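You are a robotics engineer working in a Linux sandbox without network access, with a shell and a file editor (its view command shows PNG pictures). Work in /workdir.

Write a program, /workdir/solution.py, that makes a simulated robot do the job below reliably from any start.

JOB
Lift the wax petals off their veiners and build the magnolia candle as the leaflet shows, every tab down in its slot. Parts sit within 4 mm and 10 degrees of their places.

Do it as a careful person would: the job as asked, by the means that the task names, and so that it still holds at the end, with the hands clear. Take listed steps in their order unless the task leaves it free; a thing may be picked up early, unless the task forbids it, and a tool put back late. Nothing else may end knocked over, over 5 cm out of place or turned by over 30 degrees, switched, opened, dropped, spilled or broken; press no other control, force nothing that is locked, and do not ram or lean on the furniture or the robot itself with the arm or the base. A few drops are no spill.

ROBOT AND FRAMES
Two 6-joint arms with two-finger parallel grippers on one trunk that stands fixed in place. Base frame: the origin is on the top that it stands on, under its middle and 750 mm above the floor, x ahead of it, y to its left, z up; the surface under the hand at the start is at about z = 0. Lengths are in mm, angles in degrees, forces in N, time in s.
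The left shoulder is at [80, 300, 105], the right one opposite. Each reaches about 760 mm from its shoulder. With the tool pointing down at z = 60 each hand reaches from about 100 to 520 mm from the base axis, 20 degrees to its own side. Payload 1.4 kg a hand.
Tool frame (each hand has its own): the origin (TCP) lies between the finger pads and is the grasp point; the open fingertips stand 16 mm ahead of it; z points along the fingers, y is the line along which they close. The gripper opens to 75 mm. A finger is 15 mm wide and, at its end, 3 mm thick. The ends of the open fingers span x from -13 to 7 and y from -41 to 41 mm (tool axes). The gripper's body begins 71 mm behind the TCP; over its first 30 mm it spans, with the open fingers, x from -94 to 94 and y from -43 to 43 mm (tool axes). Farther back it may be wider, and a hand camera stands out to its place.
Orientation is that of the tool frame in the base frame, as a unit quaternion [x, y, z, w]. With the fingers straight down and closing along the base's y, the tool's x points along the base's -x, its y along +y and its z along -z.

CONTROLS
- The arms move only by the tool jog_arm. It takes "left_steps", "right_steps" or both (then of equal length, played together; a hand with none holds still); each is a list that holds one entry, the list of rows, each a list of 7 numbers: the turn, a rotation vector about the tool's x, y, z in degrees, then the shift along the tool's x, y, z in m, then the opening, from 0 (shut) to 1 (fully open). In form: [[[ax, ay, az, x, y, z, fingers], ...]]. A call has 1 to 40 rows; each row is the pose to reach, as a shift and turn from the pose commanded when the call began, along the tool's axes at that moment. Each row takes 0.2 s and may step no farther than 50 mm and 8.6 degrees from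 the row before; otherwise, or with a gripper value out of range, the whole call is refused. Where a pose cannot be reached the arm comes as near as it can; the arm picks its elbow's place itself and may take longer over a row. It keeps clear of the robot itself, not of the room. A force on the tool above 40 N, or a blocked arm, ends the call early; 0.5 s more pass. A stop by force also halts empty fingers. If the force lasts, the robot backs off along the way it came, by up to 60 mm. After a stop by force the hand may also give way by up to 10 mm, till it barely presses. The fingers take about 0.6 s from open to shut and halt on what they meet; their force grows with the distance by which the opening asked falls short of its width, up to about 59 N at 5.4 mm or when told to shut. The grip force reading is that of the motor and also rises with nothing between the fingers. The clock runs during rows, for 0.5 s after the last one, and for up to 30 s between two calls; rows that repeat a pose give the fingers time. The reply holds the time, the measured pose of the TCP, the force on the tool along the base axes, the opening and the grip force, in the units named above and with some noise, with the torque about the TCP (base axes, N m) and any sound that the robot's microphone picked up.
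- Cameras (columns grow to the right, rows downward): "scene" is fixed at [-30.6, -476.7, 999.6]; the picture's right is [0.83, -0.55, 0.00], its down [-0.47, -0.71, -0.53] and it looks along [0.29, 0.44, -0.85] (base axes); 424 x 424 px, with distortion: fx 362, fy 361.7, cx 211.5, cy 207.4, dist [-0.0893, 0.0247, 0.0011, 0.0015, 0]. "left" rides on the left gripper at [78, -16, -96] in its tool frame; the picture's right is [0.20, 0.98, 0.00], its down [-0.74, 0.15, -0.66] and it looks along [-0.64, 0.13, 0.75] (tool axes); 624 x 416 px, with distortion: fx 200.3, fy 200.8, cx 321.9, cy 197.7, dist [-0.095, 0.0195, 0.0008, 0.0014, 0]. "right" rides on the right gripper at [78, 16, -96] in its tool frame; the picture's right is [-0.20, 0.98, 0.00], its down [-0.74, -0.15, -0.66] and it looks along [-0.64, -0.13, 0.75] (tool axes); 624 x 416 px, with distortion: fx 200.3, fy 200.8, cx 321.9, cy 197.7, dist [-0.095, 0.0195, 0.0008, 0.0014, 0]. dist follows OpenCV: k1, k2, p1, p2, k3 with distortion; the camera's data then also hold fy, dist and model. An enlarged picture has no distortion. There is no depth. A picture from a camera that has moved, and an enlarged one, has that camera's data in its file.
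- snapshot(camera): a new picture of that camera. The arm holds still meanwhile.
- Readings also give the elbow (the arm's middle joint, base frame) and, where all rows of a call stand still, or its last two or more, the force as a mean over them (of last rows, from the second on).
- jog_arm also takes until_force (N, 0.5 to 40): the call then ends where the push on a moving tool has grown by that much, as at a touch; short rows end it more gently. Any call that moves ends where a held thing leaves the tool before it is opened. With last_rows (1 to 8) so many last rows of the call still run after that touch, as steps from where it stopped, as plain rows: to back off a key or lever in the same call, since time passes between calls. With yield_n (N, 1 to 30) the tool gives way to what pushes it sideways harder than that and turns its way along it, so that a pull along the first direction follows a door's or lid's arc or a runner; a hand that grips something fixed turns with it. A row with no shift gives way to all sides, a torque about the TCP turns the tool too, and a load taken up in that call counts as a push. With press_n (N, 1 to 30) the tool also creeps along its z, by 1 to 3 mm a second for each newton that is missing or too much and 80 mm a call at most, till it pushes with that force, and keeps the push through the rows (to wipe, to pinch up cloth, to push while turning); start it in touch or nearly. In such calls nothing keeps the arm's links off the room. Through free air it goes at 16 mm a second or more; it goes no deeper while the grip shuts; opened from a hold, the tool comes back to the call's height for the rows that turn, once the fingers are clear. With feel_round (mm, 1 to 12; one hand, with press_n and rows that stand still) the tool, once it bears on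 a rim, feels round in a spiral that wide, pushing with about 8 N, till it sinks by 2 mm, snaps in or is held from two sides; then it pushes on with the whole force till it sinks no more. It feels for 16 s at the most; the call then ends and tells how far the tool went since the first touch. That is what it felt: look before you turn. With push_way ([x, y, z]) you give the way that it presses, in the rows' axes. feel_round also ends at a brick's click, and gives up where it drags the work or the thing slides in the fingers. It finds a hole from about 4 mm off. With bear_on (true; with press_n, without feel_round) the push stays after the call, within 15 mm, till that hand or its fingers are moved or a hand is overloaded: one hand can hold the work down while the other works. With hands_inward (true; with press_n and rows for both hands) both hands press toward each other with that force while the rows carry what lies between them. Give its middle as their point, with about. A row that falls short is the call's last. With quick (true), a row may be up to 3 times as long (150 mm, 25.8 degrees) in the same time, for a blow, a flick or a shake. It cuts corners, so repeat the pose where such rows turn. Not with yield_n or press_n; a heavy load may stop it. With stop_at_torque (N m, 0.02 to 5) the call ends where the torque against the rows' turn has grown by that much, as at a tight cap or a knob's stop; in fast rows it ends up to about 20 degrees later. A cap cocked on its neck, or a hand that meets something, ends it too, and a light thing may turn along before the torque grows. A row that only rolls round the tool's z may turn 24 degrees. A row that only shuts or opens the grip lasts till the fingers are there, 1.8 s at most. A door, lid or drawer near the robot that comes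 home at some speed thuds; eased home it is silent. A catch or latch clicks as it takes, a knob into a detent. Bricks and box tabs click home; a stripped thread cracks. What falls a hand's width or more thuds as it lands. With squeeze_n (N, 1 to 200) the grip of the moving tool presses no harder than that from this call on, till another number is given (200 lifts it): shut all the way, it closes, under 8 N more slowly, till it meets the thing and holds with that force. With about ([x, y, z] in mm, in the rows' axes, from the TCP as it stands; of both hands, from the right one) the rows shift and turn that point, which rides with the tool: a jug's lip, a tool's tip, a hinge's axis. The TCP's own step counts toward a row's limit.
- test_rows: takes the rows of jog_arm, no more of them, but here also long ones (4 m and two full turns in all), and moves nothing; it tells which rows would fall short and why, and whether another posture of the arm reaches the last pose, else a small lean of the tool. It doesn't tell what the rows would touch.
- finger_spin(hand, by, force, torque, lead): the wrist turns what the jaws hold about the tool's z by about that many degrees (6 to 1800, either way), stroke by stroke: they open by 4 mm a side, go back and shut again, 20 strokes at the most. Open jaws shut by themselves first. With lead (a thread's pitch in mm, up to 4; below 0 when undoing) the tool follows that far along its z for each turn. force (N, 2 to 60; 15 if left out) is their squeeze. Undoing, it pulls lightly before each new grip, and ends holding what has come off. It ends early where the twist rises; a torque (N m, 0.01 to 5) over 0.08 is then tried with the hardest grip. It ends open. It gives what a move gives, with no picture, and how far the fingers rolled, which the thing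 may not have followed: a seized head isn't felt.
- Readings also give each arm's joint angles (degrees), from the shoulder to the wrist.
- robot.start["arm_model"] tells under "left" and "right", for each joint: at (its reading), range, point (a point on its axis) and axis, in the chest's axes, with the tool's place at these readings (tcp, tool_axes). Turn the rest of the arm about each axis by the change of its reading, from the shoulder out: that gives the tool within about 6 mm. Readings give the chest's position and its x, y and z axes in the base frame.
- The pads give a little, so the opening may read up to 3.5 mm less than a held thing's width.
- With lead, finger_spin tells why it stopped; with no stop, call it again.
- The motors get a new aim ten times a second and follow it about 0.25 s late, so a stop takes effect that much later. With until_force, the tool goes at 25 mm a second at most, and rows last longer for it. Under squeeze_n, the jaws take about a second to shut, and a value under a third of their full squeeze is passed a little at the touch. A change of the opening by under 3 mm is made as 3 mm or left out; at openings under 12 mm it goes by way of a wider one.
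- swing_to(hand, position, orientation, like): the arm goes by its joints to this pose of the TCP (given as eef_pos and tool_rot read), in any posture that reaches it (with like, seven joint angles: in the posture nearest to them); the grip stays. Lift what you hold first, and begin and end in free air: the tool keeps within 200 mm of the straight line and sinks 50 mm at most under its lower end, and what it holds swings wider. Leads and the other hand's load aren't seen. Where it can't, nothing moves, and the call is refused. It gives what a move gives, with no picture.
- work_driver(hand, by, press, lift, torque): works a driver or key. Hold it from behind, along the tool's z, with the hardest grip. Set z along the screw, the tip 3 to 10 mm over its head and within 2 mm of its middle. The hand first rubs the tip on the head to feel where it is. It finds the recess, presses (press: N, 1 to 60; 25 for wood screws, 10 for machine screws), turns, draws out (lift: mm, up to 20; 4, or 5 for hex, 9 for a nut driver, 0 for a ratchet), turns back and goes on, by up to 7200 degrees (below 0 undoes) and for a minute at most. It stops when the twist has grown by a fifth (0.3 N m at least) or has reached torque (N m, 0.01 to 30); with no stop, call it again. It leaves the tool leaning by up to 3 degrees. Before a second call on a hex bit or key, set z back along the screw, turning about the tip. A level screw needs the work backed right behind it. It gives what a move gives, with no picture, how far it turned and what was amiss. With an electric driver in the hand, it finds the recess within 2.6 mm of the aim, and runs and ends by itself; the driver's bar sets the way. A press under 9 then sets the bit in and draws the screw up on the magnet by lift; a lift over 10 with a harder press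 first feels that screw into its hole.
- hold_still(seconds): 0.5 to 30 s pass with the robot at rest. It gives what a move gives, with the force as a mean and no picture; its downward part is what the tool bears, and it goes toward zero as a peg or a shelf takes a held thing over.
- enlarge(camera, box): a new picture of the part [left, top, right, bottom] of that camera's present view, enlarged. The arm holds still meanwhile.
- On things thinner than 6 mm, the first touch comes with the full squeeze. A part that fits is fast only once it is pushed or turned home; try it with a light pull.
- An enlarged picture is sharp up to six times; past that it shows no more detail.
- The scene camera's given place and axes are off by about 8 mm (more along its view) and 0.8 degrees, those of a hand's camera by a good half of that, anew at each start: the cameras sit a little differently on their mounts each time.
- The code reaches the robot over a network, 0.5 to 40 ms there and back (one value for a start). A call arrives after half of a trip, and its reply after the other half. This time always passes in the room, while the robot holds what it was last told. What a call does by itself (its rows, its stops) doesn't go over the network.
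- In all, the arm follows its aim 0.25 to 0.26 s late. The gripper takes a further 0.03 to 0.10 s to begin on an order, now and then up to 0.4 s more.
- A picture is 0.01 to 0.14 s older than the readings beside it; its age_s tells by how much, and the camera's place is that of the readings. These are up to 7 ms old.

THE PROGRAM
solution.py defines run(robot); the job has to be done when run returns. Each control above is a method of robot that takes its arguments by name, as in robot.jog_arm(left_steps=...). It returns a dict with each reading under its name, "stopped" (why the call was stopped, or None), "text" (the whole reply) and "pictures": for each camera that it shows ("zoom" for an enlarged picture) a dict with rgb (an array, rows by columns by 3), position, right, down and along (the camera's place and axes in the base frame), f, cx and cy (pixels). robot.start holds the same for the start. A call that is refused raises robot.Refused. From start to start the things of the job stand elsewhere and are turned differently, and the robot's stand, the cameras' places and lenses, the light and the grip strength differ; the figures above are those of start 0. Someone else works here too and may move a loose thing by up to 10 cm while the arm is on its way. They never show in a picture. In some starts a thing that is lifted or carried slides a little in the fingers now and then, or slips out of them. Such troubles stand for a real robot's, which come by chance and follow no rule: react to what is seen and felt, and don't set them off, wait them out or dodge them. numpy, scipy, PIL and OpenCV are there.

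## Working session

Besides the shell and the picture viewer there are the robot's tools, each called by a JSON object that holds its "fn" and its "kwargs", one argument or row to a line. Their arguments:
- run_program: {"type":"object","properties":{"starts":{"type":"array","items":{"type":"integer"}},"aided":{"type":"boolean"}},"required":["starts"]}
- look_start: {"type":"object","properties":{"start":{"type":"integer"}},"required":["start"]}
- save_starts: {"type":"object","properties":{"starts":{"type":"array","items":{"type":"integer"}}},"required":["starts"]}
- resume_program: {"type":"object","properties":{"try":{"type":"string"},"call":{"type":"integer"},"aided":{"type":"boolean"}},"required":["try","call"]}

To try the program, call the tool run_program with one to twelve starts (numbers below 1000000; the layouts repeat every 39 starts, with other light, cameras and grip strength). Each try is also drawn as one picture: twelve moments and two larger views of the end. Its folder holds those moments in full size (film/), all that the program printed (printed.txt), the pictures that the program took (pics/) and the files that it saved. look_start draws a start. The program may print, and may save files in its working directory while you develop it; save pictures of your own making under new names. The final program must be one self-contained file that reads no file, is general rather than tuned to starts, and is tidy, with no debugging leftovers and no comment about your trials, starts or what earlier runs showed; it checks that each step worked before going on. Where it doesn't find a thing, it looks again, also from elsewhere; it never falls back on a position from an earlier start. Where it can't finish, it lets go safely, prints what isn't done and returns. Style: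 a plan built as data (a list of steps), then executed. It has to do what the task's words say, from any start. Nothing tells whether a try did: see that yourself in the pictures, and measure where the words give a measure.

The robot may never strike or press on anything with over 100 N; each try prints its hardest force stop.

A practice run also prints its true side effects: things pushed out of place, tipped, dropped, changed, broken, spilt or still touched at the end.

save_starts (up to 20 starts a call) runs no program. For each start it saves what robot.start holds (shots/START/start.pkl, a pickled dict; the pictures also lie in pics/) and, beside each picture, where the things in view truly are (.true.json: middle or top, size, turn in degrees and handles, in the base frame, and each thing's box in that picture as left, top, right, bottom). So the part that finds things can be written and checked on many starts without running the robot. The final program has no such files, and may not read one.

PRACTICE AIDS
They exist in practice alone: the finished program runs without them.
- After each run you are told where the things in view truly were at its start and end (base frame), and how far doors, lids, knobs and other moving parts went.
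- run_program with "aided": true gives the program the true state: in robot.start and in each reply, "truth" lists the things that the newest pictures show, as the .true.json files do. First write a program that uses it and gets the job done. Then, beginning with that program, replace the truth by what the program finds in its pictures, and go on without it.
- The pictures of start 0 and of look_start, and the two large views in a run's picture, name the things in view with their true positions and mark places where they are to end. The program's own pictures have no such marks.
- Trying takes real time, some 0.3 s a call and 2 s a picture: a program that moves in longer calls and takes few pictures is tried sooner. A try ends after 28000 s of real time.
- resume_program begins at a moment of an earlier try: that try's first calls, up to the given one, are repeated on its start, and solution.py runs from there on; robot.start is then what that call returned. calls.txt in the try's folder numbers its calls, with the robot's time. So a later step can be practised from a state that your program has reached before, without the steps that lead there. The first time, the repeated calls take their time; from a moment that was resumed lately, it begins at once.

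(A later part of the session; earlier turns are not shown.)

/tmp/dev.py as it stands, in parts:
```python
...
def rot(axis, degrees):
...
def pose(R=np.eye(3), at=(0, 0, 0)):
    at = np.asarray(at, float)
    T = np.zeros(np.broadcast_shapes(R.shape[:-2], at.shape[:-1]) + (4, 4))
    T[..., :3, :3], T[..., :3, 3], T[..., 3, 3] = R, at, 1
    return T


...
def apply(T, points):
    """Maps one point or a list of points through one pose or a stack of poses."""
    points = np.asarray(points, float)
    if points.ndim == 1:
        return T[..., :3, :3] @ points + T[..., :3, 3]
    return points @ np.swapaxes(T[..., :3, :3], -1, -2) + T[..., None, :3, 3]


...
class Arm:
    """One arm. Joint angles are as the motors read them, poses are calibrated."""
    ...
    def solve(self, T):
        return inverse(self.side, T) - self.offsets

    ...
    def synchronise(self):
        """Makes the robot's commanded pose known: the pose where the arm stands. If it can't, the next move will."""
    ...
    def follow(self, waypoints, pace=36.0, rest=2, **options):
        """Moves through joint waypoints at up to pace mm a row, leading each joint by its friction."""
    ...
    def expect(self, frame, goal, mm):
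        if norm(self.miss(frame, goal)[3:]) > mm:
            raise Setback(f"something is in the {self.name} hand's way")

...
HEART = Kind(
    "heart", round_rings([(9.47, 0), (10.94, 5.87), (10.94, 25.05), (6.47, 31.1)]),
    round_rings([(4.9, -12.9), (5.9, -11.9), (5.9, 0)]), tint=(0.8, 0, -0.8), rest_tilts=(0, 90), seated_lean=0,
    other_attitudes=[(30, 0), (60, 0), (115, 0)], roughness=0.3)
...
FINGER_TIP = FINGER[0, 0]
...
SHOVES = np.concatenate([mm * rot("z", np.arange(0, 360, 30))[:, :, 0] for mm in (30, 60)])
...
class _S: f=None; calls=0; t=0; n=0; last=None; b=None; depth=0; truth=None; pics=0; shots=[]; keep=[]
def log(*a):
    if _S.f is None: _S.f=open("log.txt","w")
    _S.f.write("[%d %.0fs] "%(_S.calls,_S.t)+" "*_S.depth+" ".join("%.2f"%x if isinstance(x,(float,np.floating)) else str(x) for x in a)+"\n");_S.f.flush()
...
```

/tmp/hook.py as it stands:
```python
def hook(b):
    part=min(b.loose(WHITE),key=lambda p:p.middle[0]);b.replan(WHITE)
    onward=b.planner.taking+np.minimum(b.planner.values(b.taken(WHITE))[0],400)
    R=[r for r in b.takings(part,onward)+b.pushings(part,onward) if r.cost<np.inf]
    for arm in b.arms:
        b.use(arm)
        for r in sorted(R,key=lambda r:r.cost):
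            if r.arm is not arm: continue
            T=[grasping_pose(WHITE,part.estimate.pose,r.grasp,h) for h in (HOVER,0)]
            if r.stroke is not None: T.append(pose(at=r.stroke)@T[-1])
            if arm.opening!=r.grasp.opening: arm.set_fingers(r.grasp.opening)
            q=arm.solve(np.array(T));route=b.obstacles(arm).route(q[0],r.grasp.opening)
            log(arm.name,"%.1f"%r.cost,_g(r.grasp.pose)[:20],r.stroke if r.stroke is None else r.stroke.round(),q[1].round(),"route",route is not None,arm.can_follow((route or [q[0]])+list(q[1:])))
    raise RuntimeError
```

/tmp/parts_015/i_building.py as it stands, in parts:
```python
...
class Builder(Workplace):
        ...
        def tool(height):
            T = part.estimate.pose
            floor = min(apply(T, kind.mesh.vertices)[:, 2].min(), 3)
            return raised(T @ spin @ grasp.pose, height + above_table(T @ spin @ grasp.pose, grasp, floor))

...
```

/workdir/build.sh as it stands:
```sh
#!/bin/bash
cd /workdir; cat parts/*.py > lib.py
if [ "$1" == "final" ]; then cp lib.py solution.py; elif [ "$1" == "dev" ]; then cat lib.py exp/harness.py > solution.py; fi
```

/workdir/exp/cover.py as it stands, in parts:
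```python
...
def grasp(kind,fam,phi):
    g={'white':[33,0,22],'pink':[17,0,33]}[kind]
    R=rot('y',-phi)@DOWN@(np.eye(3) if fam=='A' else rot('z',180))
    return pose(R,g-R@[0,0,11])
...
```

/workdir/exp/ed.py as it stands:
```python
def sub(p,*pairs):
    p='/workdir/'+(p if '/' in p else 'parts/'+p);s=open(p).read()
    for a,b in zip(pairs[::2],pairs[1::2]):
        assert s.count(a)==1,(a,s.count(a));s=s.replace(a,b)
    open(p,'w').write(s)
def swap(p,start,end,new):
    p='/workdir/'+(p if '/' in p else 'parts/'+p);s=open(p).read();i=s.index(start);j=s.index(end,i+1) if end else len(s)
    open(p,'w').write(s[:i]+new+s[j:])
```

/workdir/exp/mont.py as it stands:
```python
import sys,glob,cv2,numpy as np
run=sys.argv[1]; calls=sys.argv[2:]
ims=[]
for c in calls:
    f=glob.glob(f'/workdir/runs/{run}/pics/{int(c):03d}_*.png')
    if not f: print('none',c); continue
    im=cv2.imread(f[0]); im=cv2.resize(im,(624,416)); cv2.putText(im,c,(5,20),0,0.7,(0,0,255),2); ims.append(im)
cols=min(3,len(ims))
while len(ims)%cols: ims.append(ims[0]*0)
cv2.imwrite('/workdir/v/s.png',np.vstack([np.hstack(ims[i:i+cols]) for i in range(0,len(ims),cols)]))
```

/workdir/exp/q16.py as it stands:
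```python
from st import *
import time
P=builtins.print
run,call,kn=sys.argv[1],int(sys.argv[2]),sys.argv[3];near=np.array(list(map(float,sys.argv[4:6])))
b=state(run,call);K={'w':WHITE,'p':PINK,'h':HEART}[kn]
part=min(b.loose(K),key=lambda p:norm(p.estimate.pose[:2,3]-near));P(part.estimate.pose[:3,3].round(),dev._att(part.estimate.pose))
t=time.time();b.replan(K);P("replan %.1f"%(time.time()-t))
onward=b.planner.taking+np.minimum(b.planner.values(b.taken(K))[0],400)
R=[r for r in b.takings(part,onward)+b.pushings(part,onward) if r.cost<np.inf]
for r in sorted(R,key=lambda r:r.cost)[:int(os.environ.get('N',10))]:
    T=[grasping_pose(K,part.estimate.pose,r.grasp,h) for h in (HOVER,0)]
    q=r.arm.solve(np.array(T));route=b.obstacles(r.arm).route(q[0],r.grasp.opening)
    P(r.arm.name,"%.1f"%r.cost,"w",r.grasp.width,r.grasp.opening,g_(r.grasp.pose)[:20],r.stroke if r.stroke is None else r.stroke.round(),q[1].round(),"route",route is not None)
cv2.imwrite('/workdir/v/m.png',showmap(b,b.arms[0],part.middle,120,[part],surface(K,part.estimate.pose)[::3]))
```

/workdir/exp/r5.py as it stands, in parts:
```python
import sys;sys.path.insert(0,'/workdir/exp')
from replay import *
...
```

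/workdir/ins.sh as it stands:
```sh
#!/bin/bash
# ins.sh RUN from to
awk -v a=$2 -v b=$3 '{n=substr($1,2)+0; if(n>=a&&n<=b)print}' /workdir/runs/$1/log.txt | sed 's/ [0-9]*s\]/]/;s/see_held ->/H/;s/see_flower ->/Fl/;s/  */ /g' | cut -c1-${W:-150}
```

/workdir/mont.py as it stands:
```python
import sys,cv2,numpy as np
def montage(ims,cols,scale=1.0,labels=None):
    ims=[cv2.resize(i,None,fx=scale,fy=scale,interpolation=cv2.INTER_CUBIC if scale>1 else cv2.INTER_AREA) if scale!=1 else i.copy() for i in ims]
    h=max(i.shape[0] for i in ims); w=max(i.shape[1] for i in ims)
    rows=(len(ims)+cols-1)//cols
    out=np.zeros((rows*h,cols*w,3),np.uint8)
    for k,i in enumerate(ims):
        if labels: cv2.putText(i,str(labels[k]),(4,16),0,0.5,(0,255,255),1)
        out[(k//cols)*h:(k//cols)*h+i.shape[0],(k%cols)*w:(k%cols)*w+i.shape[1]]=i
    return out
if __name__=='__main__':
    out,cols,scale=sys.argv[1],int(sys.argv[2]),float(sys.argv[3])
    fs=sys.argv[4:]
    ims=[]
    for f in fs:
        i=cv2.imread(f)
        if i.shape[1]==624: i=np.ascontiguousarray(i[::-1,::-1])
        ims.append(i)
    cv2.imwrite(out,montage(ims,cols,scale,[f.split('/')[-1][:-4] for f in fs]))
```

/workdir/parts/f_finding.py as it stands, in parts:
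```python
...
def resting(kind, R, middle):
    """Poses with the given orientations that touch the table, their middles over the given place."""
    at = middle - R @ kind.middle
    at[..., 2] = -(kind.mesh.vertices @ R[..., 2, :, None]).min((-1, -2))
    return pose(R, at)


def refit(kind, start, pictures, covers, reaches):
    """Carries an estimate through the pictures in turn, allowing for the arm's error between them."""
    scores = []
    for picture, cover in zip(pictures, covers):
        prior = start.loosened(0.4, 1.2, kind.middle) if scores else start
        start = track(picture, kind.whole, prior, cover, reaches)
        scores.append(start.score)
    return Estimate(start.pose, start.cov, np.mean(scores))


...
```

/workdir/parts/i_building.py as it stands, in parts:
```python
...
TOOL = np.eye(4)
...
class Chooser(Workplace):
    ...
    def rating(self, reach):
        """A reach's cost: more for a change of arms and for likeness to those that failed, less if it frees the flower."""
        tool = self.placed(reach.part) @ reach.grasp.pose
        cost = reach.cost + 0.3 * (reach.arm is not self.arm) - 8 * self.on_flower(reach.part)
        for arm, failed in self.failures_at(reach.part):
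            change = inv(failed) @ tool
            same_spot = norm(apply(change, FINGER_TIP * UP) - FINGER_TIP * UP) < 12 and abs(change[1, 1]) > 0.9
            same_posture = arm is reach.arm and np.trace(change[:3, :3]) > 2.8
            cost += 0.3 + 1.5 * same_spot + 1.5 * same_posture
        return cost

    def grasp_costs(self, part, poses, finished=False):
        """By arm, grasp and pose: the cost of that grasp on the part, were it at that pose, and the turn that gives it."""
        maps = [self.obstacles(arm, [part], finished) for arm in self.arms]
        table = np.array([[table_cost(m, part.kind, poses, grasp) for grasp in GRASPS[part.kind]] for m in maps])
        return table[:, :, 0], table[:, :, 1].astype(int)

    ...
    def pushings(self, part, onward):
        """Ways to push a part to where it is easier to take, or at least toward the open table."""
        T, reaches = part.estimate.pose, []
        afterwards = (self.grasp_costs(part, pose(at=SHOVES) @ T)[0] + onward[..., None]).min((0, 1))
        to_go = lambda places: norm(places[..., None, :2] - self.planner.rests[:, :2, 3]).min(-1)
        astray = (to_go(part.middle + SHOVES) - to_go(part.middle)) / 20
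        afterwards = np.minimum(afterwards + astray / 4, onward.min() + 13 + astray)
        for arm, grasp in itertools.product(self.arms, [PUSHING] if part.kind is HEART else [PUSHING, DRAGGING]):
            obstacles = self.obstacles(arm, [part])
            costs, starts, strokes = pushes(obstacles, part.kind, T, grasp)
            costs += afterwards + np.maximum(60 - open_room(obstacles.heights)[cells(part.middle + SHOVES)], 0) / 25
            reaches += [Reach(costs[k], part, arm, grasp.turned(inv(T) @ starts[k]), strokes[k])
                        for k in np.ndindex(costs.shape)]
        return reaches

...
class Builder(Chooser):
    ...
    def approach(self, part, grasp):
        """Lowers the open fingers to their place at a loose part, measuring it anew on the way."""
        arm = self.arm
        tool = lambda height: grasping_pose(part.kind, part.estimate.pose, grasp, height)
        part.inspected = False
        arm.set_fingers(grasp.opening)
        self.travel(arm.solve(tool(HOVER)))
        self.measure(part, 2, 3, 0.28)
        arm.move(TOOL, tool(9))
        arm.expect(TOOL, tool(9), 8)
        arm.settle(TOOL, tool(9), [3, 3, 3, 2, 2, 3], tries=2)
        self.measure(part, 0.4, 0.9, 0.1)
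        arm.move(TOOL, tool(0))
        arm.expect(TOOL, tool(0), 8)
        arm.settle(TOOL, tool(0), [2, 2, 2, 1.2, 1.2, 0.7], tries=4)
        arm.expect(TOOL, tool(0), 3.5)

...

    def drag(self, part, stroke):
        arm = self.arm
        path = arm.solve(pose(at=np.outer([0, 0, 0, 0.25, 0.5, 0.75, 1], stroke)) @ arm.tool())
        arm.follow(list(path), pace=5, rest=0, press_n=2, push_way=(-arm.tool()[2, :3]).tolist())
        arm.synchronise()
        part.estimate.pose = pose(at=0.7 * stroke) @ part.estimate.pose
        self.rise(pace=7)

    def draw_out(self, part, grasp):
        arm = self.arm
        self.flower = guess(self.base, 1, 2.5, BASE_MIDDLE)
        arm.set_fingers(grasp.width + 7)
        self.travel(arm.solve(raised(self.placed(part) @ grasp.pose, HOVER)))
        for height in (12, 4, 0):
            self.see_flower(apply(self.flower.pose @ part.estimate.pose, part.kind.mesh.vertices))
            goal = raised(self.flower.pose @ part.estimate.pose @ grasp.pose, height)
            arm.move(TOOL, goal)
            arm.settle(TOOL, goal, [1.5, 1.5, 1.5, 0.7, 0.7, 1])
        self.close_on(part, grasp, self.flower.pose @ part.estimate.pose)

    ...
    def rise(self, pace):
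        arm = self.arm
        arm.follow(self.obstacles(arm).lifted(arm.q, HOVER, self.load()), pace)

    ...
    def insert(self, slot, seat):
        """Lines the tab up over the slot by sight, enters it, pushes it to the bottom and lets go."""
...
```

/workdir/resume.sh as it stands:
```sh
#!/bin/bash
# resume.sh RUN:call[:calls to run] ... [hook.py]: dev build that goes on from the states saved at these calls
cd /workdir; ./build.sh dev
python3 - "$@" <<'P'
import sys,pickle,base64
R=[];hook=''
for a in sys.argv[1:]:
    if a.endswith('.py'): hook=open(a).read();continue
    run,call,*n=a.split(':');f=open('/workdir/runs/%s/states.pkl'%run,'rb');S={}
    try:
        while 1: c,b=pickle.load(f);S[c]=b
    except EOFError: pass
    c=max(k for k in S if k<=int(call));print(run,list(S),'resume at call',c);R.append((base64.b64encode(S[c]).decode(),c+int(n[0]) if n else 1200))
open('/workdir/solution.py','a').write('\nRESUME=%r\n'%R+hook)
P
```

View /workdir/v/s.png

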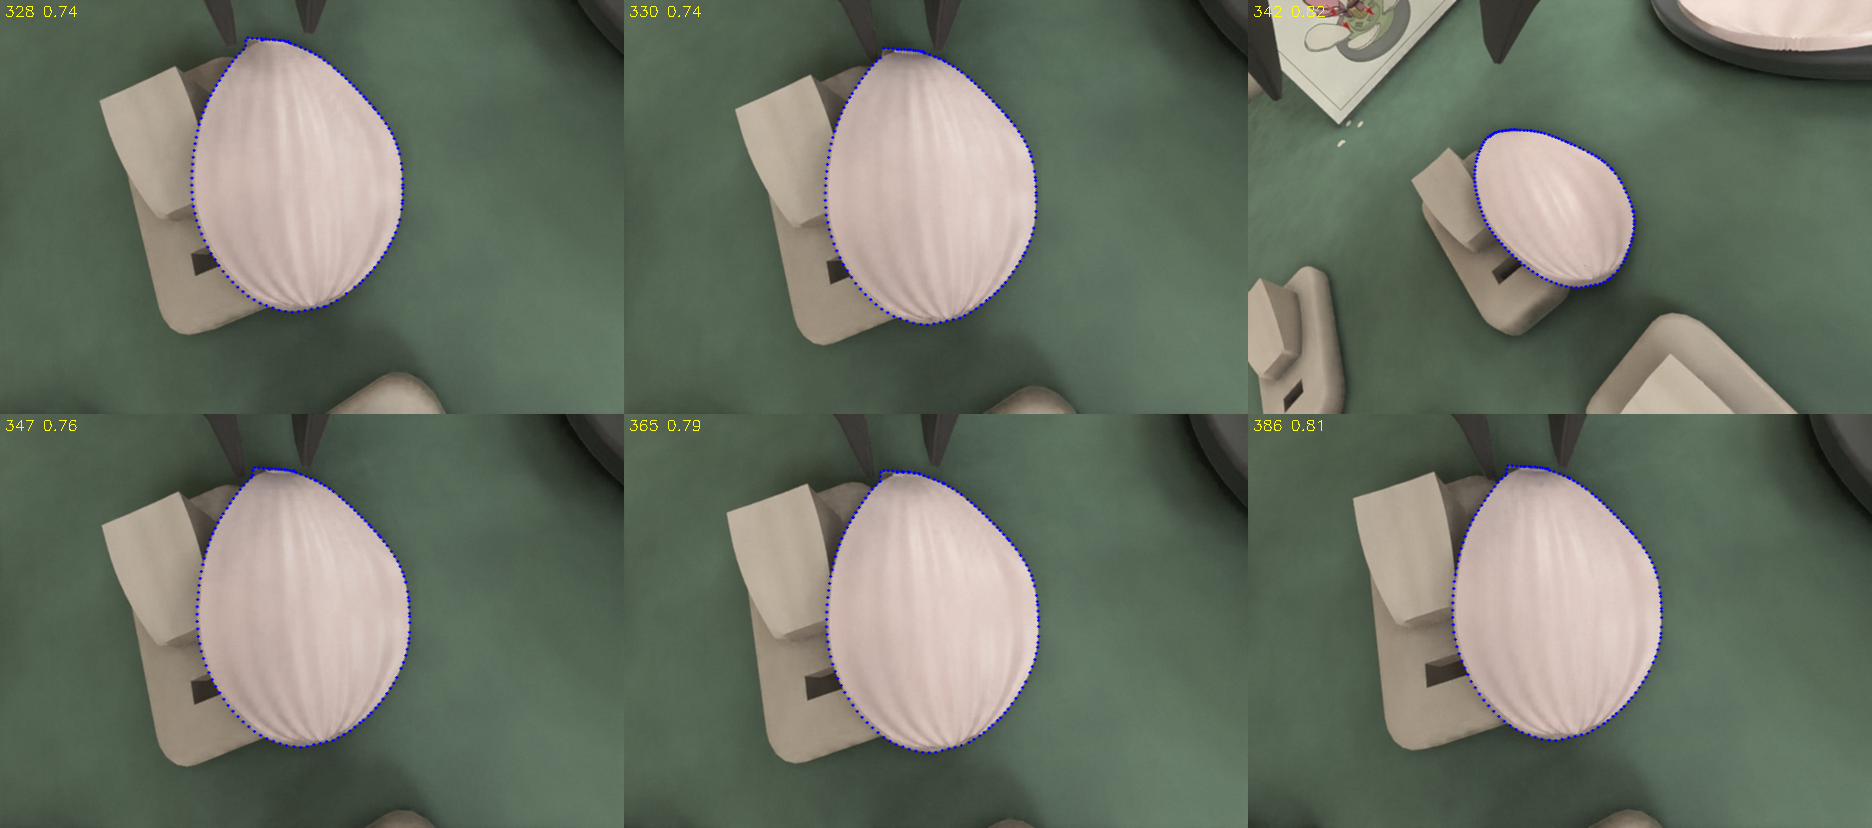

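View /workdir/v/m.png

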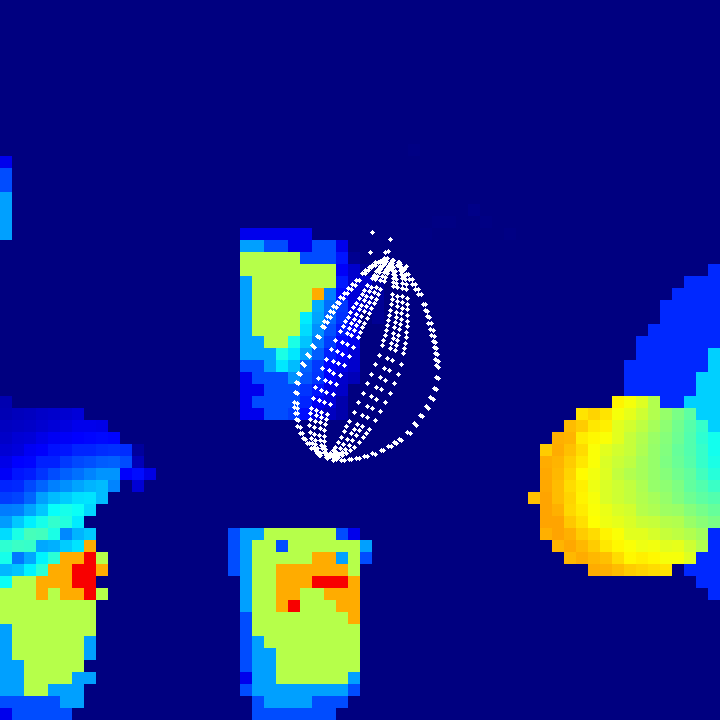

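```bash
cd /workdir; W=200 ./ins.sh 044_start25 389 480 | grep -v -E "Fl |\] H |settle" | cut -c1-200
```

```text
[389] take_stock white petal cpu 131 pics 142
[389] review 3
[391] check_seated -> white 1 0.87 [1.81 2.36 0.6 ] ok | white 2 0.85 [0.81 0.88 0.43] ok | white 3 0.89 [0.26 0.24 0.21] ok |
[395] inspect -> right white petal True 0.81 [331.95 135.45 15.44] yaw 167 tilt 33.4 roll -33.2 low 2.63 true [310.0, 146.0, 6.0] yaw 147.0 tilt 46
[395] choose -> white petal None [331.95 135.45 15.44] left B phi 39 side 0 at [ 0.47 -0. -13.63] TAB cost 13.9 left 2.1
[401] measure -> 0.75 [326.6 137.64 13.49] yaw 167 tilt 33.4 roll -32.6 low 0.93
[403] measure -> 0.68 [327.34 137.98 13.85] yaw 167 tilt 33.4 roll -32.6 low 1.23
[408] close_on [-41. 42. 78. 79. 26. -31.] B phi 40 side 0 at [-1.1 -2.27 -8.45] F [-0.6 -1.4 0.2]
[411] set_down [402. 169.58 11.64] yaw 90 tilt 39.4 roll 0.0
[416] take_stock white petal cpu 141 pics 148
[418] inspect -> left white petal True 0.95 [404.79 169.39 12.81] yaw 90 tilt 38.7 roll 0.2 low 1.09 true [414.0, 197.0, 2.0] yaw 90.0 tilt 39
[418] choose -> white petal None [404.79 169.39 12.81] left B phi 8 side 0 at [32.41 -0. 20.42] cost 2.1 left 2.1
[421] measure -> 0.94 [403.06 169.85 9.67] yaw 91 tilt 39.6 roll 0.4 low -2.17
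[423] measure -> 0.93 [403.53 169.75 9.65] yaw 91 tilt 39.7 roll 0.2 low -2.29
[426] close_on [ -6. 19. 107. 47. -31. 85.] B phi 8 side 0 at [33.07 0.03 20.82] F [-2. -0.9 1.5]
[429] insert 0 white petal left B phi 8 side -0 at [33.9 0.07 21.2 ]
[439] enter -> True 0
[444] check_seated -> white 0 0.89 [0.48 0.54 0.39] ok true [335.0, 31.0, 39.0] yaw 36.0 tilt 4
[444] take_stock white petal cpu 149 pics 159
[444] choose -> white petal None [268.36 225.77 12.62] left A phi 27 side -18 at [ 64.1 -17.62 41.7 ] PUSH [ -0. -37. 0.] cost 23.6 left 1.1
[448] measure -> 0.92 [265.23 227.28 12.88] yaw 110 tilt 31.1 roll 38.6 low -0.67
[450] measure -> 0.92 [264.92 227.82 12.57] yaw 110 tilt 31.0 roll 38.6 low -0.92
[454] PRINT seat white petal 5 of 5: something is in the left hand's way
[454] back_off 14.80
[455] take_stock white petal cpu 156 pics 161
[455] review 4
[457] check_seated -> white 1 0.94 [0.49 1.2 0.85] ok | white 2 0.94 [0.25 0.43 0.7 ] ok | white 3 0.89 [0.12 0.16 0.14] ok | white 0 0.86 [0.11 1.35 1.37] ok |
[461] inspect -> left white petal True 0.83 [255.87 214.46 12.69] yaw 92 tilt 33.0 roll 36.4 low -1.19 true [263.0, 244.0, 8.0] yaw 113.0 tilt 47
[461] choose -> white petal None [255.87 214.46 12.69] left B phi 39 side -20 at [ 0.13 -3.05 -13.22] TAB cost 17.7 left 1.1
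[465] measure -> 0.82 [254.43 214.5 12.64] yaw 92 tilt 32.0 roll 37.1 low -0.90
[467] measure -> 0.85 [254.14 213.57 12.32] yaw 92 tilt 32.1 roll 37.2 low -1.28
[472] close_on [-33. 15. 116. 64. -4. 61.] B phi 39 side -20 at [ 0.03 -0.7 -10.97] F [-2.9 1.8 0.1]
[475] set_down [385.79 173.92 11.64] yaw 60 tilt 39.4 roll 0.0
[479] take_stock white petal cpu 166 pics 167
```

```bash
cd /workdir; python3 - <<'E'
import sys; sys.path.insert(0,'/workdir/exp')
from ed import *
sub('f_finding.py','''def refit(kind''','''def come_to_rest(kind, T):
    """The pose into which a part at T falls once nothing props it."""
    R = (rot("z", np.arange(0, 360, 3))[:, None] @ rot("y", kind.rest_tilts)).reshape(-1, 3, 3)
    return resting(kind, R[(R * T[:3, :3]).sum((1, 2)).argmax()], apply(T, kind.middle))


def refit(kind''')
sub('i_building.py','''        afterwards = (self.grasp_costs(part, pose(at=SHOVES) @ T)[0] + onward[..., None]).min((0, 1))
''','''        ends = pose(at=SHOVES) @ (T if part.kind is HEART else come_to_rest(part.kind, T))
        afterwards = (self.grasp_costs(part, ends)[0] + onward[..., None]).min((0, 1))
''','''cost += 0.3 + 1.5 * same_spot + 1.5 * same_posture''','''cost += 0.3 + 2 * same_spot + 2 * same_posture''',
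'''        arm.expect(TOOL, tool(0), 3.5)''','''        arm.expect(TOOL, tool(0), 6 if grasp.tab_axis == 1 else 3.5)''')
E
cd exp;  N=8 python3 q16.py 044_start25 353 w 330 135;  N=8 python3 q16.py 044_start25 444 w 268 225; cd ..; ./build.sh dev; mkdir -p src; cp -r parts src/parts_046
```

```text
[331. 133.  14.] yaw 161 tilt 30.0 roll -37.8
replan 7.9
right 6.9 w 10 19 B phi 39 side 20 at  None [48. 51. 59. 55. 15. 65.] route True
left 12.6 w 0 2 B phi 30 side 38 at  [ 30. -52.   0.] [-34.  17. 104.  56.   0.  -1.] route True
left 12.7 w 0 2 B phi 16 side 22 at  [ 30. -52.   0.] [-40.   6. 116.  47.  19. -36.] route True
left 12.7 w 0 2 B phi 16 side 22 at  [ 30. -52.   0.] [-41.  10. 114.  46.  19. -37.] route True
right 13.2 w 0 2 A phi 37 side 19 at  [ 30. -52.   0.] [ 63.  36.  78.  46.  10. -86.] route True
right 13.3 w 0 2 B phi 16 side 22 at  [ 30. -52.   0.] [60. 40. 71. 49. -9. 58.] route True
right 13.3 w 0 2 B phi 16 side 22 at  [ 30. -52.   0.] [ 61.  42.  65.  53. -10.  60.] route True
left 14.2 w 0 2 B phi 16 side 22 at  [ 52. -30.   0.] [-40.   8. 115.  47.  19. -36.] route True
[268. 226.  13.] yaw 110 tilt 30.9 roll 38.2
replan 7.8
left 11.8 w 0 2 B phi 31 side -38 at [ 52. -30.   0.] [-17.  -1. 125.  52.   0.  16.] route True
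left 11.9 w 0 2 B phi 31 side -38 at [ 52. -30.   0.] [-22.  -1. 127.  51.   0.  41.] route True
left 12.4 w 0 2 B phi 9 side -29 at  [ 52. -30.   0.] [ -7. -14. 136.  53. -20.  85.] route True
right 14.5 w 0 2 A phi 74 side -23 at [ 52. -30.   0.] [ 64.  54.  50.  48.  33. -78.] route True
left 16.7 w 0 2 B phi 31 side -38 at [26. 15.  0.] [-20.  -3. 129.  52.   0.  43.] route True
left 17.0 w 0 2 B phi 31 side -38 at [30.  0.  0.] [-15.   1. 125.  51.   0.  18.] route True
left 17.0 w 0 2 B phi 31 side -38 at [26. 15.  0.] [-21.  -6. 133.  50.   0.  72.] route True
right 17.0 w 0 2 A phi 74 side -23 at [ 52. -30.   0.] [ 65.  54.  50.  48.  32. -77.] route True
```

```bash
cd /workdir; ./resume.sh 044_start25:444:45
```

```text
044_start25 [118, 142, 148, 175, 177, 181, 212, 227, 229, 259, 289, 321, 336, 353, 368, 389, 416, 444, 455, 479, 510, 537, 570, 592, 626, 641, 676, 698, 748, 759, 771, 783, 796, 809, 822, 835, 848, 860, 873, 885, 898, 911, 924, 937] resume at call 444
```

{"fn": "resume_program", "kwargs": {
  "try": "044_start25",
  "call": 444,
  "aided": true
}}

```text
start 25: the program ran to its end; ended at 926 s after 45 calls; force stops 0; side effects: none; picture: runs/046_start25/film.png
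truly, at the start (base frame, mm): large white petal middle [219.0, 108.0, 2.0], turned -133.0 degrees; large white petal middle [267.0, 254.0, 8.0], turned 130.0 degrees; large white petal middle [376.0, 419.0, 2.0], turned 157.0 degrees; large white petal middle [354.0, 121.0, 2.0], turned -171.0 degrees; large white petal middle [490.0, 319.0, 2.0], turned 154.0 degrees; small pink petal middle [317.0, -128.0, 2.0], turned -3.0 degrees; small pink petal middle [435.0, -72.0, 2.0], turned 2.0 degrees; small pink petal middle [116.0, -353.0, 2.0], turned 85.0 degrees; small pink petal middle [443.0, -231.0, 2.0], turned -34.0 degrees; small pink petal middle [363.0, -458.0, 2.0], turned 163.0 degrees; yellow candle heart middle [230.0, -466.0, 26.0], turned 47.0 degrees; large casting veiner middle [349.0, 280.0, 19.0], turned 0.0 degrees; peg block middle [345.0, -375.0, 8.0], turned -90.0 degrees; small casting veiner middle [217.0, -345.0, 22.0], turned 0.0 degrees; large casting veiner middle [322.0, 164.0, 19.0], turned -4.0 degrees; large casting veiner middle [224.0, 335.0, 19.0], turned 0.0 degrees
truly, at the end (base frame, mm): large white petal middle [266.0, -64.0, 39.0], turned -108.0 degrees; large white petal middle [273.0, 249.0, 5.0], turned 118.0 degrees; large white petal middle [223.0, -5.0, 39.0], turned -180.0 degrees; large white petal middle [335.0, 31.0, 39.0], turned 36.0 degrees; large white petal middle [266.0, 53.0, 39.0], turned 108.0 degrees; small pink petal middle [116.0, -353.0, 2.0], turned 85.0 degrees; small pink petal middle [443.0, -231.0, 2.0], turned -34.0 degrees; small pink petal middle [363.0, -458.0, 2.0], turned 163.0 degrees; yellow candle heart middle [230.0, -466.0, 26.0], turned 47.0 degrees; large casting veiner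 middle [224.0, 250.0, 19.0], turned 0.0 degrees; large casting veiner middle [349.0, 280.0, 19.0], turned 0.0 degrees; large casting veiner middle [316.0, 176.0, 19.0], turned -6.0 degrees; large casting veiner middle [224.0, 165.0, 19.0], turned 0.0 degrees; large casting veiner middle [224.0, 335.0, 19.0], turned 0.0 degrees; small casting veiner middle [217.0, -345.0, 22.0], turned 0.0 degrees; flower base middle [285.0, -5.0, 18.0], turned -90.0 degrees
ce=5, rest=0, press_n=2, push_way=(-arm.tool()[2, :3]).tolist())
    ~~~~~~~~~~^^^^^^^^^^^^^^^^^^^^^^^^^^^^^^^^^^^^^^^^^^^^^^^^^^^^^^^^^^^^^^^^^^^^^^^^^^^^^^^
  File "solution.py", line 267, in follow
    self.send(commands + commands[-1:] * rest, **options)
    ~~~~~~~~~^^^^^^^^^^^^^^^^^^^^^^^^^^^^^^^^^^^^^^^^^^^^
  File "solution.py", line 243, in send
    reply = self.robot.jog_arm(**self.as_rows(chunk), **options)
  File "solution.py", line 2256, in call
    if _S.calls>LIMIT: raise RuntimeError('call limit')
                       ^^^^^^^^^^^^^^^^^^^^^^^^^^^^^^^^
RuntimeError: call limit
```

```bash
cd /workdir; W=190 ./ins.sh 046_start25 444 500 | head -40; ./build.sh dev
```

```text
[445] take_stock white petal cpu 1 pics 0
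[445] choose -> white petal None [268.36 225.77 12.62] left B phi 31 side -38 at [17.99 1.24 21.94] PUSH [ 51.96 -30. 0. ] cost 11.8 left 1.1
[449] measure -> 0.89 [267.62 228.03 11.57] yaw 110 tilt 30.6 roll 38.4 low -1.64
[450] settle -> [-0.06 -0.13 -0. -0.1 -0.8 -0.39]
[451] measure -> 0.93 [267.99 228.59 11.62] yaw 110 tilt 30.4 roll 38.3 low -1.44
[452] settle -> [-0.48 -0.18 0.11 -0.47 -0.55 0.62]
[455] take_stock white petal cpu 10 pics 2
[459] inspect -> left white petal True 0.92 [268.88 227.12 13.41] yaw 110 tilt 31.3 roll 37.9 low -0.01 true [267.0, 254.0, 8.0] yaw 130.0 tilt 47
[459] choose -> white petal None [268.88 227.12 13.41] left B phi 31 side -38 at [13.29 -4.39 19.22] PUSH [ 51.96 -30. 0. ] cost 12.0 left 1.1
[463] measure -> 0.91 [267.64 227.33 11.89] yaw 110 tilt 30.5 roll 38.2 low -1.13
[464] settle -> [-0.08 0.08 -0.21 -0.56 -0.91 -0.55]
[465] measure -> 0.92 [267.72 227.21 11.51] yaw 110 tilt 30.4 roll 38.1 low -1.47
[466] settle -> [ 0.29 0.12 -0.09 0.8 0.65 -0.15]
[469] take_stock white petal cpu 19 pics 6
[471] inspect -> left white petal True 0.88 [271.77 224.57 14.16] yaw 106 tilt 32.9 roll 34.2 low 1.27 true [270.0, 252.0, 7.0] yaw 126.0 tilt 46
[471] choose -> white petal None [271.77 224.57 14.16] left B phi 33 side -34 at [13.68 -5.61 19.46] PUSH [ 51.96 -30. 0. ] cost 11.7 left 1.1
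[475] measure -> 0.96 [268.98 224.64 11.56] yaw 106 tilt 33.3 roll 34.8 low -1.86
[476] settle -> [0.03 0.07 0.32 0.35 0.73 0.58]
[477] measure -> 0.90 [268.81 224.75 11.56] yaw 106 tilt 33.2 roll 34.7 low -1.79
[478] settle -> [-0.12 -0.21 -0.16 -0.38 -0.75 -0.01]
[481] take_stock white petal cpu 28 pics 9
[483] inspect -> left white petal True 0.89 [270.97 220.67 13.82] yaw 100 tilt 36.2 roll 28.1 low 0.92 true [273.0, 249.0, 5.0] yaw 118.0 tilt 44
[483] choose -> white petal None [270.97 220.67 13.82] left B phi 36 side -28 at [18.97 -2.24 20.75] PUSH [ 51.96 -30. 0. ] cost 11.7 left 1.1
[486] measure -> 0.96 [268.56 220.92 11.98] yaw 99 tilt 36.1 roll 28.1 low -0.82
[487] settle -> [ 0.34 -0.13 -0.04 -0.17 0.57 -0.3 ]
[488] measure -> 0.88 [269.24 220.03 11.66] yaw 99 tilt 36.3 roll 28.0 low -1.27
[489] settle -> [ 0.07 0.07 0.02 0.09 -0.16 0.61]
[490] Traceback (most recent call last):
[490] END cpu 36 pics 12
```

```bash
cd /workdir; cat > exp/hook_drag.py <<'E'

_snd=Arm.send
def _send(s,c,**o):
    t0=apply(s.tool(),[0,0,FINGER_TIP]);t=_S.t
    _snd(s,c,**o)
    if "press_n" in o: log("DRAG",len(c),t0,apply(s.tool(),[0,0,FINGER_TIP]),_S.t-t,_S.last["text"][:900].replace("\n"," | "))
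Arm.send=_send
E
./resume.sh 044_start25:444:16 exp/hook_drag.py
```

```text
044_start25 [118, 142, 148, 175, 177, 181, 212, 227, 229, 259, 289, 321, 336, 353, 368, 389, 416, 444, 455, 479, 510, 537, 570, 592, 626, 641, 676, 698, 748, 759, 771, 783, 796, 809, 822, 835, 848, 860, 873, 885, 898, 911, 924, 937] resume at call 444
```

{"fn": "resume_program", "kwargs": {
  "try": "044_start25",
  "call": 444,
  "aided": true
}}

```text
start 25: the program ran to its end; ended at 859 s after 16 calls; force stops 0; side effects: none; picture: runs/047_start25/film.png
truly, at the start (base frame, mm): large white petal middle [219.0, 108.0, 2.0], turned -133.0 degrees; large white petal middle [267.0, 254.0, 8.0], turned 130.0 degrees; large white petal middle [376.0, 419.0, 2.0], turned 157.0 degrees; large white petal middle [354.0, 121.0, 2.0], turned -171.0 degrees; large white petal middle [490.0, 319.0, 2.0], turned 154.0 degrees; small pink petal middle [317.0, -128.0, 2.0], turned -3.0 degrees; small pink petal middle [435.0, -72.0, 2.0], turned 2.0 degrees; small pink petal middle [116.0, -353.0, 2.0], turned 85.0 degrees; small pink petal middle [443.0, -231.0, 2.0], turned -34.0 degrees; small pink petal middle [363.0, -458.0, 2.0], turned 163.0 degrees; yellow candle heart middle [230.0, -466.0, 26.0], turned 47.0 degrees; large casting veiner middle [349.0, 280.0, 19.0], turned 0.0 degrees; peg block middle [345.0, -375.0, 8.0], turned -90.0 degrees; small casting veiner middle [217.0, -345.0, 22.0], turned 0.0 degrees; large casting veiner middle [322.0, 164.0, 19.0], turned -4.0 degrees; large casting veiner middle [224.0, 335.0, 19.0], turned 0.0 degrees
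truly, at the end (base frame, mm): large white petal middle [266.0, -64.0, 39.0], turned -108.0 degrees; large white petal middle [267.0, 254.0, 8.0], turned 130.0 degrees; large white petal middle [223.0, -5.0, 39.0], turned -180.0 degrees; large white petal middle [335.0, 31.0, 39.0], turned 36.0 degrees; large white petal middle [266.0, 53.0, 39.0], turned 108.0 degrees; small pink petal middle [207.0, -121.0, 2.0], turned 149.0 degrees; small pink petal middle [116.0, -353.0, 2.0], turned 85.0 degrees; small pink petal middle [443.0, -231.0, 2.0], turned -34.0 degrees; small pink petal middle [363.0, -458.0, 2.0], turned 163.0 degrees; yellow candle heart middle [230.0, -466.0, 26.0], turned 47.0 degrees; large casting veiner middle [349.0, 280.0, 19.0], turned 0.0 degrees; large casting veiner middle [224.0, 335.0, 19.0], turned 0.0 degrees; large casting veiner middle [224.0, 250.0, 19.0], turned 0.0 degrees; large casting veiner middle [316.0, 176.0, 19.0], turned -6.0 degrees; large casting veiner middle [224.0, 165.0, 19.0], turned 0.0 degrees; small casting veiner middle [217.0, -345.0, 22.0], turned 0.0 degrees
 "solution.py", line 1467, in travel
    arm.follow(route)
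    ~~~~~~~~~~^^^^^^^
  File "solution.py", line 267, in follow
    self.send(commands + commands[-1:] * rest, **options)
    ~~~~~~~~~^^^^^^^^^^^^^^^^^^^^^^^^^^^^^^^^^^^^^^^^^^^^
  File "solution.py", line 2388, in _send
    _snd(s,c,**o)
    ~~~~^^^^^^^^^
  File "solution.py", line 243, in send
    reply = self.robot.jog_arm(**self.as_rows(chunk), **options)
  File "solution.py", line 2256, in call
    if _S.calls>LIMIT: raise RuntimeError('call limit')
                       ^^^^^^^^^^^^^^^^^^^^^^^^^^^^^^^^
RuntimeError: call limit
```

```bash
cd /workdir; grep DRAG runs/047_start25/log.txt; python3 shot.py 047_start25 449 451 459 -c 3
```

```text
[453 838s] DRAG 20 [263.76 254.35  19.98] [303.05 232.19  -0.47] 4.50 time_s: 837.7 | left_eef_pos: [317.3, 226.6, 15.1] | left_tool_rot: [0.281, 0.96, 0.008, -0.001] | left_wrist_force: [-4.2, 1.7, 2.8] | left_moment: [-0.07, 0.03, -0.06] | left_gripper_width: 2.4 | left_gripper_force: 0.4 | left_joint angles: [18.7, 13.7, 0.0, 115.1, 51.5, 90.9, -13.9] | left_elbow: [138.0, 274.0, 362.0] | right_eef_pos: [189.6, -411.0, 222.6] | right_tool_rot: [0.336, 0.925, -0.063, 0.166] | right_wrist_force: [1.2, 0.4, 0.3] | right_moment: [0.01, -0.04, 0.01] | right_gripper_width: 75.0 | right_gripper_force: 0.1 | right_joint angles: [-40.2, -25.6, 0.0, 101.0, 84.2, 90.2, -0.3] | right_elbow: [-12.1, -239.1, 343.0] | left joints allow a turn about the tool's z of: [110.0, -140.0] | chest position: [-0.2, 0.1, 104.9] | chest axes: [[1.0, 0.0, 0.0], [0.0, 1.0, 0.0], [0.0, 0.0, 1.0]]
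```

View /workdir/v/s.png

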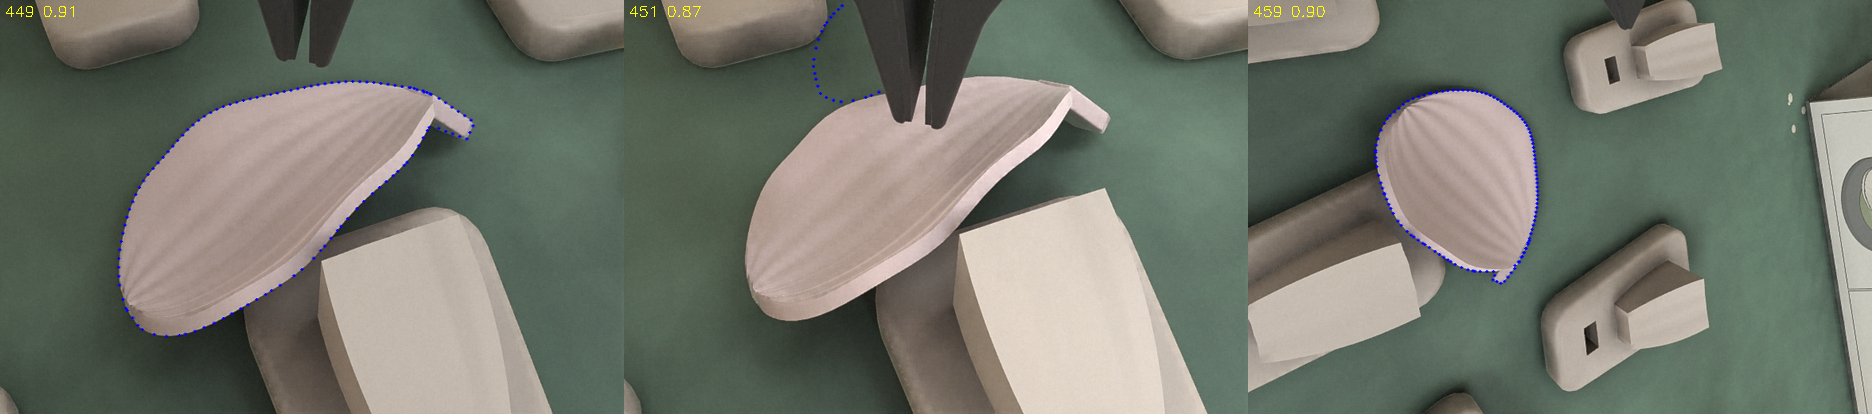

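```bash
cd /workdir; python3 - <<'E'
import sys; sys.path.insert(0,'/workdir/exp')
from ed import *
swap('i_building.py','    def drag(self','    def draw_out(self','''    def drag(self, part, stroke):
        arm = self.arm
        for shares in (np.zeros(14), [0, 0, 0, 0.25, 0.5, 0.75, 1]):
            path = arm.solve(pose(at=np.outer(shares, stroke)) @ arm.tool())
            arm.follow(list(path), pace=5, rest=0, press_n=2, push_way=(-arm.tool()[2, :3]).tolist())
            arm.synchronise()
        part.estimate.pose = pose(at=0.7 * stroke) @ part.estimate.pose
        self.rise(pace=7)

''')
E
sed -i 's/\[:900\].replace("\\n"," | ")/[:130].replace("\\n"," | ")/' exp/hook_drag.py; ./resume.sh 044_start25:444:40 exp/hook_drag.py
```

```text
044_start25 [118, 142, 148, 175, 177, 181, 212, 227, 229, 259, 289, 321, 336, 353, 368, 389, 416, 444, 455, 479, 510, 537, 570, 592, 626, 641, 676, 698, 748, 759, 771, 783, 796, 809, 822, 835, 848, 860, 873, 885, 898, 911, 924, 937] resume at call 444
```

{"fn": "resume_program", "kwargs": {
  "try": "044_start25",
  "call": 444,
  "aided": true
}}

```text
start 25: the program ran to its end; ended at 913 s after 40 calls; force stops 0; side effects: none; picture: runs/048_start25/film.png
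truly, at the start (base frame, mm): large white petal middle [219.0, 108.0, 2.0], turned -133.0 degrees; large white petal middle [267.0, 254.0, 8.0], turned 130.0 degrees; large white petal middle [376.0, 419.0, 2.0], turned 157.0 degrees; large white petal middle [354.0, 121.0, 2.0], turned -171.0 degrees; large white petal middle [490.0, 319.0, 2.0], turned 154.0 degrees; small pink petal middle [317.0, -128.0, 2.0], turned -3.0 degrees; small pink petal middle [435.0, -72.0, 2.0], turned 2.0 degrees; small pink petal middle [116.0, -353.0, 2.0], turned 85.0 degrees; small pink petal middle [443.0, -231.0, 2.0], turned -34.0 degrees; small pink petal middle [363.0, -458.0, 2.0], turned 163.0 degrees; yellow candle heart middle [230.0, -466.0, 26.0], turned 47.0 degrees; large casting veiner middle [349.0, 280.0, 19.0], turned 0.0 degrees; peg block middle [345.0, -375.0, 8.0], turned -90.0 degrees; small casting veiner middle [217.0, -345.0, 22.0], turned 0.0 degrees; large casting veiner middle [322.0, 164.0, 19.0], turned -4.0 degrees; large casting veiner middle [224.0, 335.0, 19.0], turned 0.0 degrees
truly, at the end (base frame, mm): large white petal middle [266.0, -64.0, 39.0], turned -108.0 degrees; large white petal middle [272.0, 252.0, 5.0], turned 112.0 degrees; large white petal middle [223.0, -5.0, 39.0], turned -180.0 degrees; large white petal middle [335.0, 31.0, 39.0], turned 36.0 degrees; large white petal middle [266.0, 53.0, 39.0], turned 108.0 degrees; small pink petal middle [207.0, -121.0, 2.0], turned 149.0 degrees; small pink petal middle [116.0, -353.0, 2.0], turned 85.0 degrees; small pink petal middle [443.0, -231.0, 2.0], turned -34.0 degrees; small pink petal middle [363.0, -458.0, 2.0], turned 163.0 degrees; yellow candle heart middle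 [230.0, -466.0, 26.0], turned 47.0 degrees; large casting veiner middle [349.0, 280.0, 19.0], turned 0.0 degrees; large casting veiner middle [316.0, 176.0, 19.0], turned -6.0 degrees; large casting veiner middle [224.0, 250.0, 19.0], turned 0.0 degrees; large casting veiner middle [224.0, 165.0, 19.0], turned 0.0 degrees; large casting veiner middle [224.0, 335.0, 19.0], turned 0.0 degrees; small casting veiner middle [217.0, -345.0, 22.0], turned 0.0 degrees
ace)
    ~~~~~~~~~~^^^^^^^^^^^^^^^^^^^^^^^^^^^^^^^^^^^^^^^^^^^^^^^^^^^^^^^^^^^^^
  File "solution.py", line 267, in follow
    self.send(commands + commands[-1:] * rest, **options)
    ~~~~~~~~~^^^^^^^^^^^^^^^^^^^^^^^^^^^^^^^^^^^^^^^^^^^^
  File "solution.py", line 2389, in _send
    _snd(s,c,**o)
    ~~~~^^^^^^^^^
  File "solution.py", line 243, in send
    reply = self.robot.jog_arm(**self.as_rows(chunk), **options)
  File "solution.py", line 2257, in call
    if _S.calls>LIMIT: raise RuntimeError('call limit')
                       ^^^^^^^^^^^^^^^^^^^^^^^^^^^^^^^^
RuntimeError: call limit
```

```bash
cd /workdir; W=250 ./ins.sh 048_start25 444 500 | grep -v settle | head -30
```

```text
[445] take_stock white petal cpu 0 pics 0
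[445] choose -> white petal None [268.36 225.77 12.62] left B phi 31 side -38 at [17.99 1.24 21.94] PUSH [ 51.96 -30. 0. ] cost 11.8 left 1.1
[449] measure -> 0.89 [267.79 227.89 11.75] yaw 110 tilt 30.7 roll 38.5 low -1.52
[451] measure -> 0.93 [268. 228.56 11.5 ] yaw 110 tilt 30.4 roll 38.3 low -1.54
[453] DRAG 15 [263.44 256.33 19.37] [268.86 255.2 12.6 ] 3.50 time_s: 837.5 | left_eef_pos: [282.5, 251.0, 29.1] | left_tool_rot: [0.282, 0.959, 0.006, 0.035] | left_wrist_force: [0.5, -1.2, 3.1] | le
[455] DRAG 20 [268.96 255.2 13.04] [301.32 238.26 -0.44] 4.60 time_s: 842.8 | left_eef_pos: [315.7, 232.5, 15.0] | left_tool_rot: [0.282, 0.959, 0.017, -0.007] | left_wrist_force: [-5.5, 4.3, 4.2] | l
[457] take_stock white petal cpu 10 pics 2
[459] inspect -> left white petal True 0.87 [269.46 226.25 13.22] yaw 107 tilt 32.6 roll 35.6 low -0.06 true [269.0, 254.0, 7.0] yaw 127.0 tilt 46
[459] choose -> white petal None [269.46 226.25 13.22] left B phi 33 side -36 at [14.1 -5.96 18.47] PUSH [ 51.96 -30. 0. ] cost 11.5 left 1.1
[463] measure -> 0.82 [268.76 226.14 11.74] yaw 107 tilt 32.0 roll 35.7 low -1.20
[465] measure -> 0.85 [268.2 226.23 11.19] yaw 107 tilt 32.1 roll 35.6 low -1.75
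[468] DRAG 15 [271.04 250.44 14.41] [277.89 247.67 9.23] 3.50 time_s: 874.5 | left_eef_pos: [291.6, 240.0, 27.2] | left_tool_rot: [0.724, 0.689, 0.018, 0.034] | left_wrist_force: [-0.2, -0.7, 4.6] | l
[470] DRAG 20 [278.25 247.99 9.64] [299.69 237.19 0.1 ] 4.50 time_s: 879.8 | left_eef_pos: [314.8, 228.0, 16.1] | left_tool_rot: [0.716, 0.697, 0.003, -0.031] | left_wrist_force: [-4.9, 2.7, 5.3] | l
[472] take_stock white petal cpu 19 pics 5
[474] inspect -> left white petal True 0.86 [267.07 225.43 14.07] yaw 102 tilt 33.1 roll 34.1 low 1.07 true [268.0, 254.0, 7.0] yaw 122.0 tilt 46
[474] choose -> white petal None [267.07 225.43 14.07] left B phi 33 side -34 at [19.1 -1.29 20.96] PUSH [ 51.96 -30. 0. ] cost 11.9 left 1.1
[477] measure -> 0.88 [265.56 226.47 11.91] yaw 102 tilt 33.3 roll 34.6 low -1.46
[479] measure -> 0.91 [265.67 226.47 11.96] yaw 102 tilt 33.4 roll 34.5 low -1.39
[481] DRAG 15 [265.23 254.84 16.71] [270.09 253.6 10.47] 3.50 time_s: 906.8 | left_eef_pos: [284.0, 248.0, 27.6] | left_tool_rot: [0.519, 0.854, 0.006, 0.04] | left_wrist_force: [-0.3, 0.8, 3.0] | lef
[483] DRAG 20 [270.18 253.39 10.92] [300.23 237.56 -0.37] 4.50 time_s: 912.1 | left_eef_pos: [314.9, 230.5, 15.6] | left_tool_rot: [0.514, 0.858, 0.009, -0.007] | left_wrist_force: [-5.4, 3.2, 3.7] | l
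[485] Traceback (most recent call last):
[485] END cpu 28 pics 8
```

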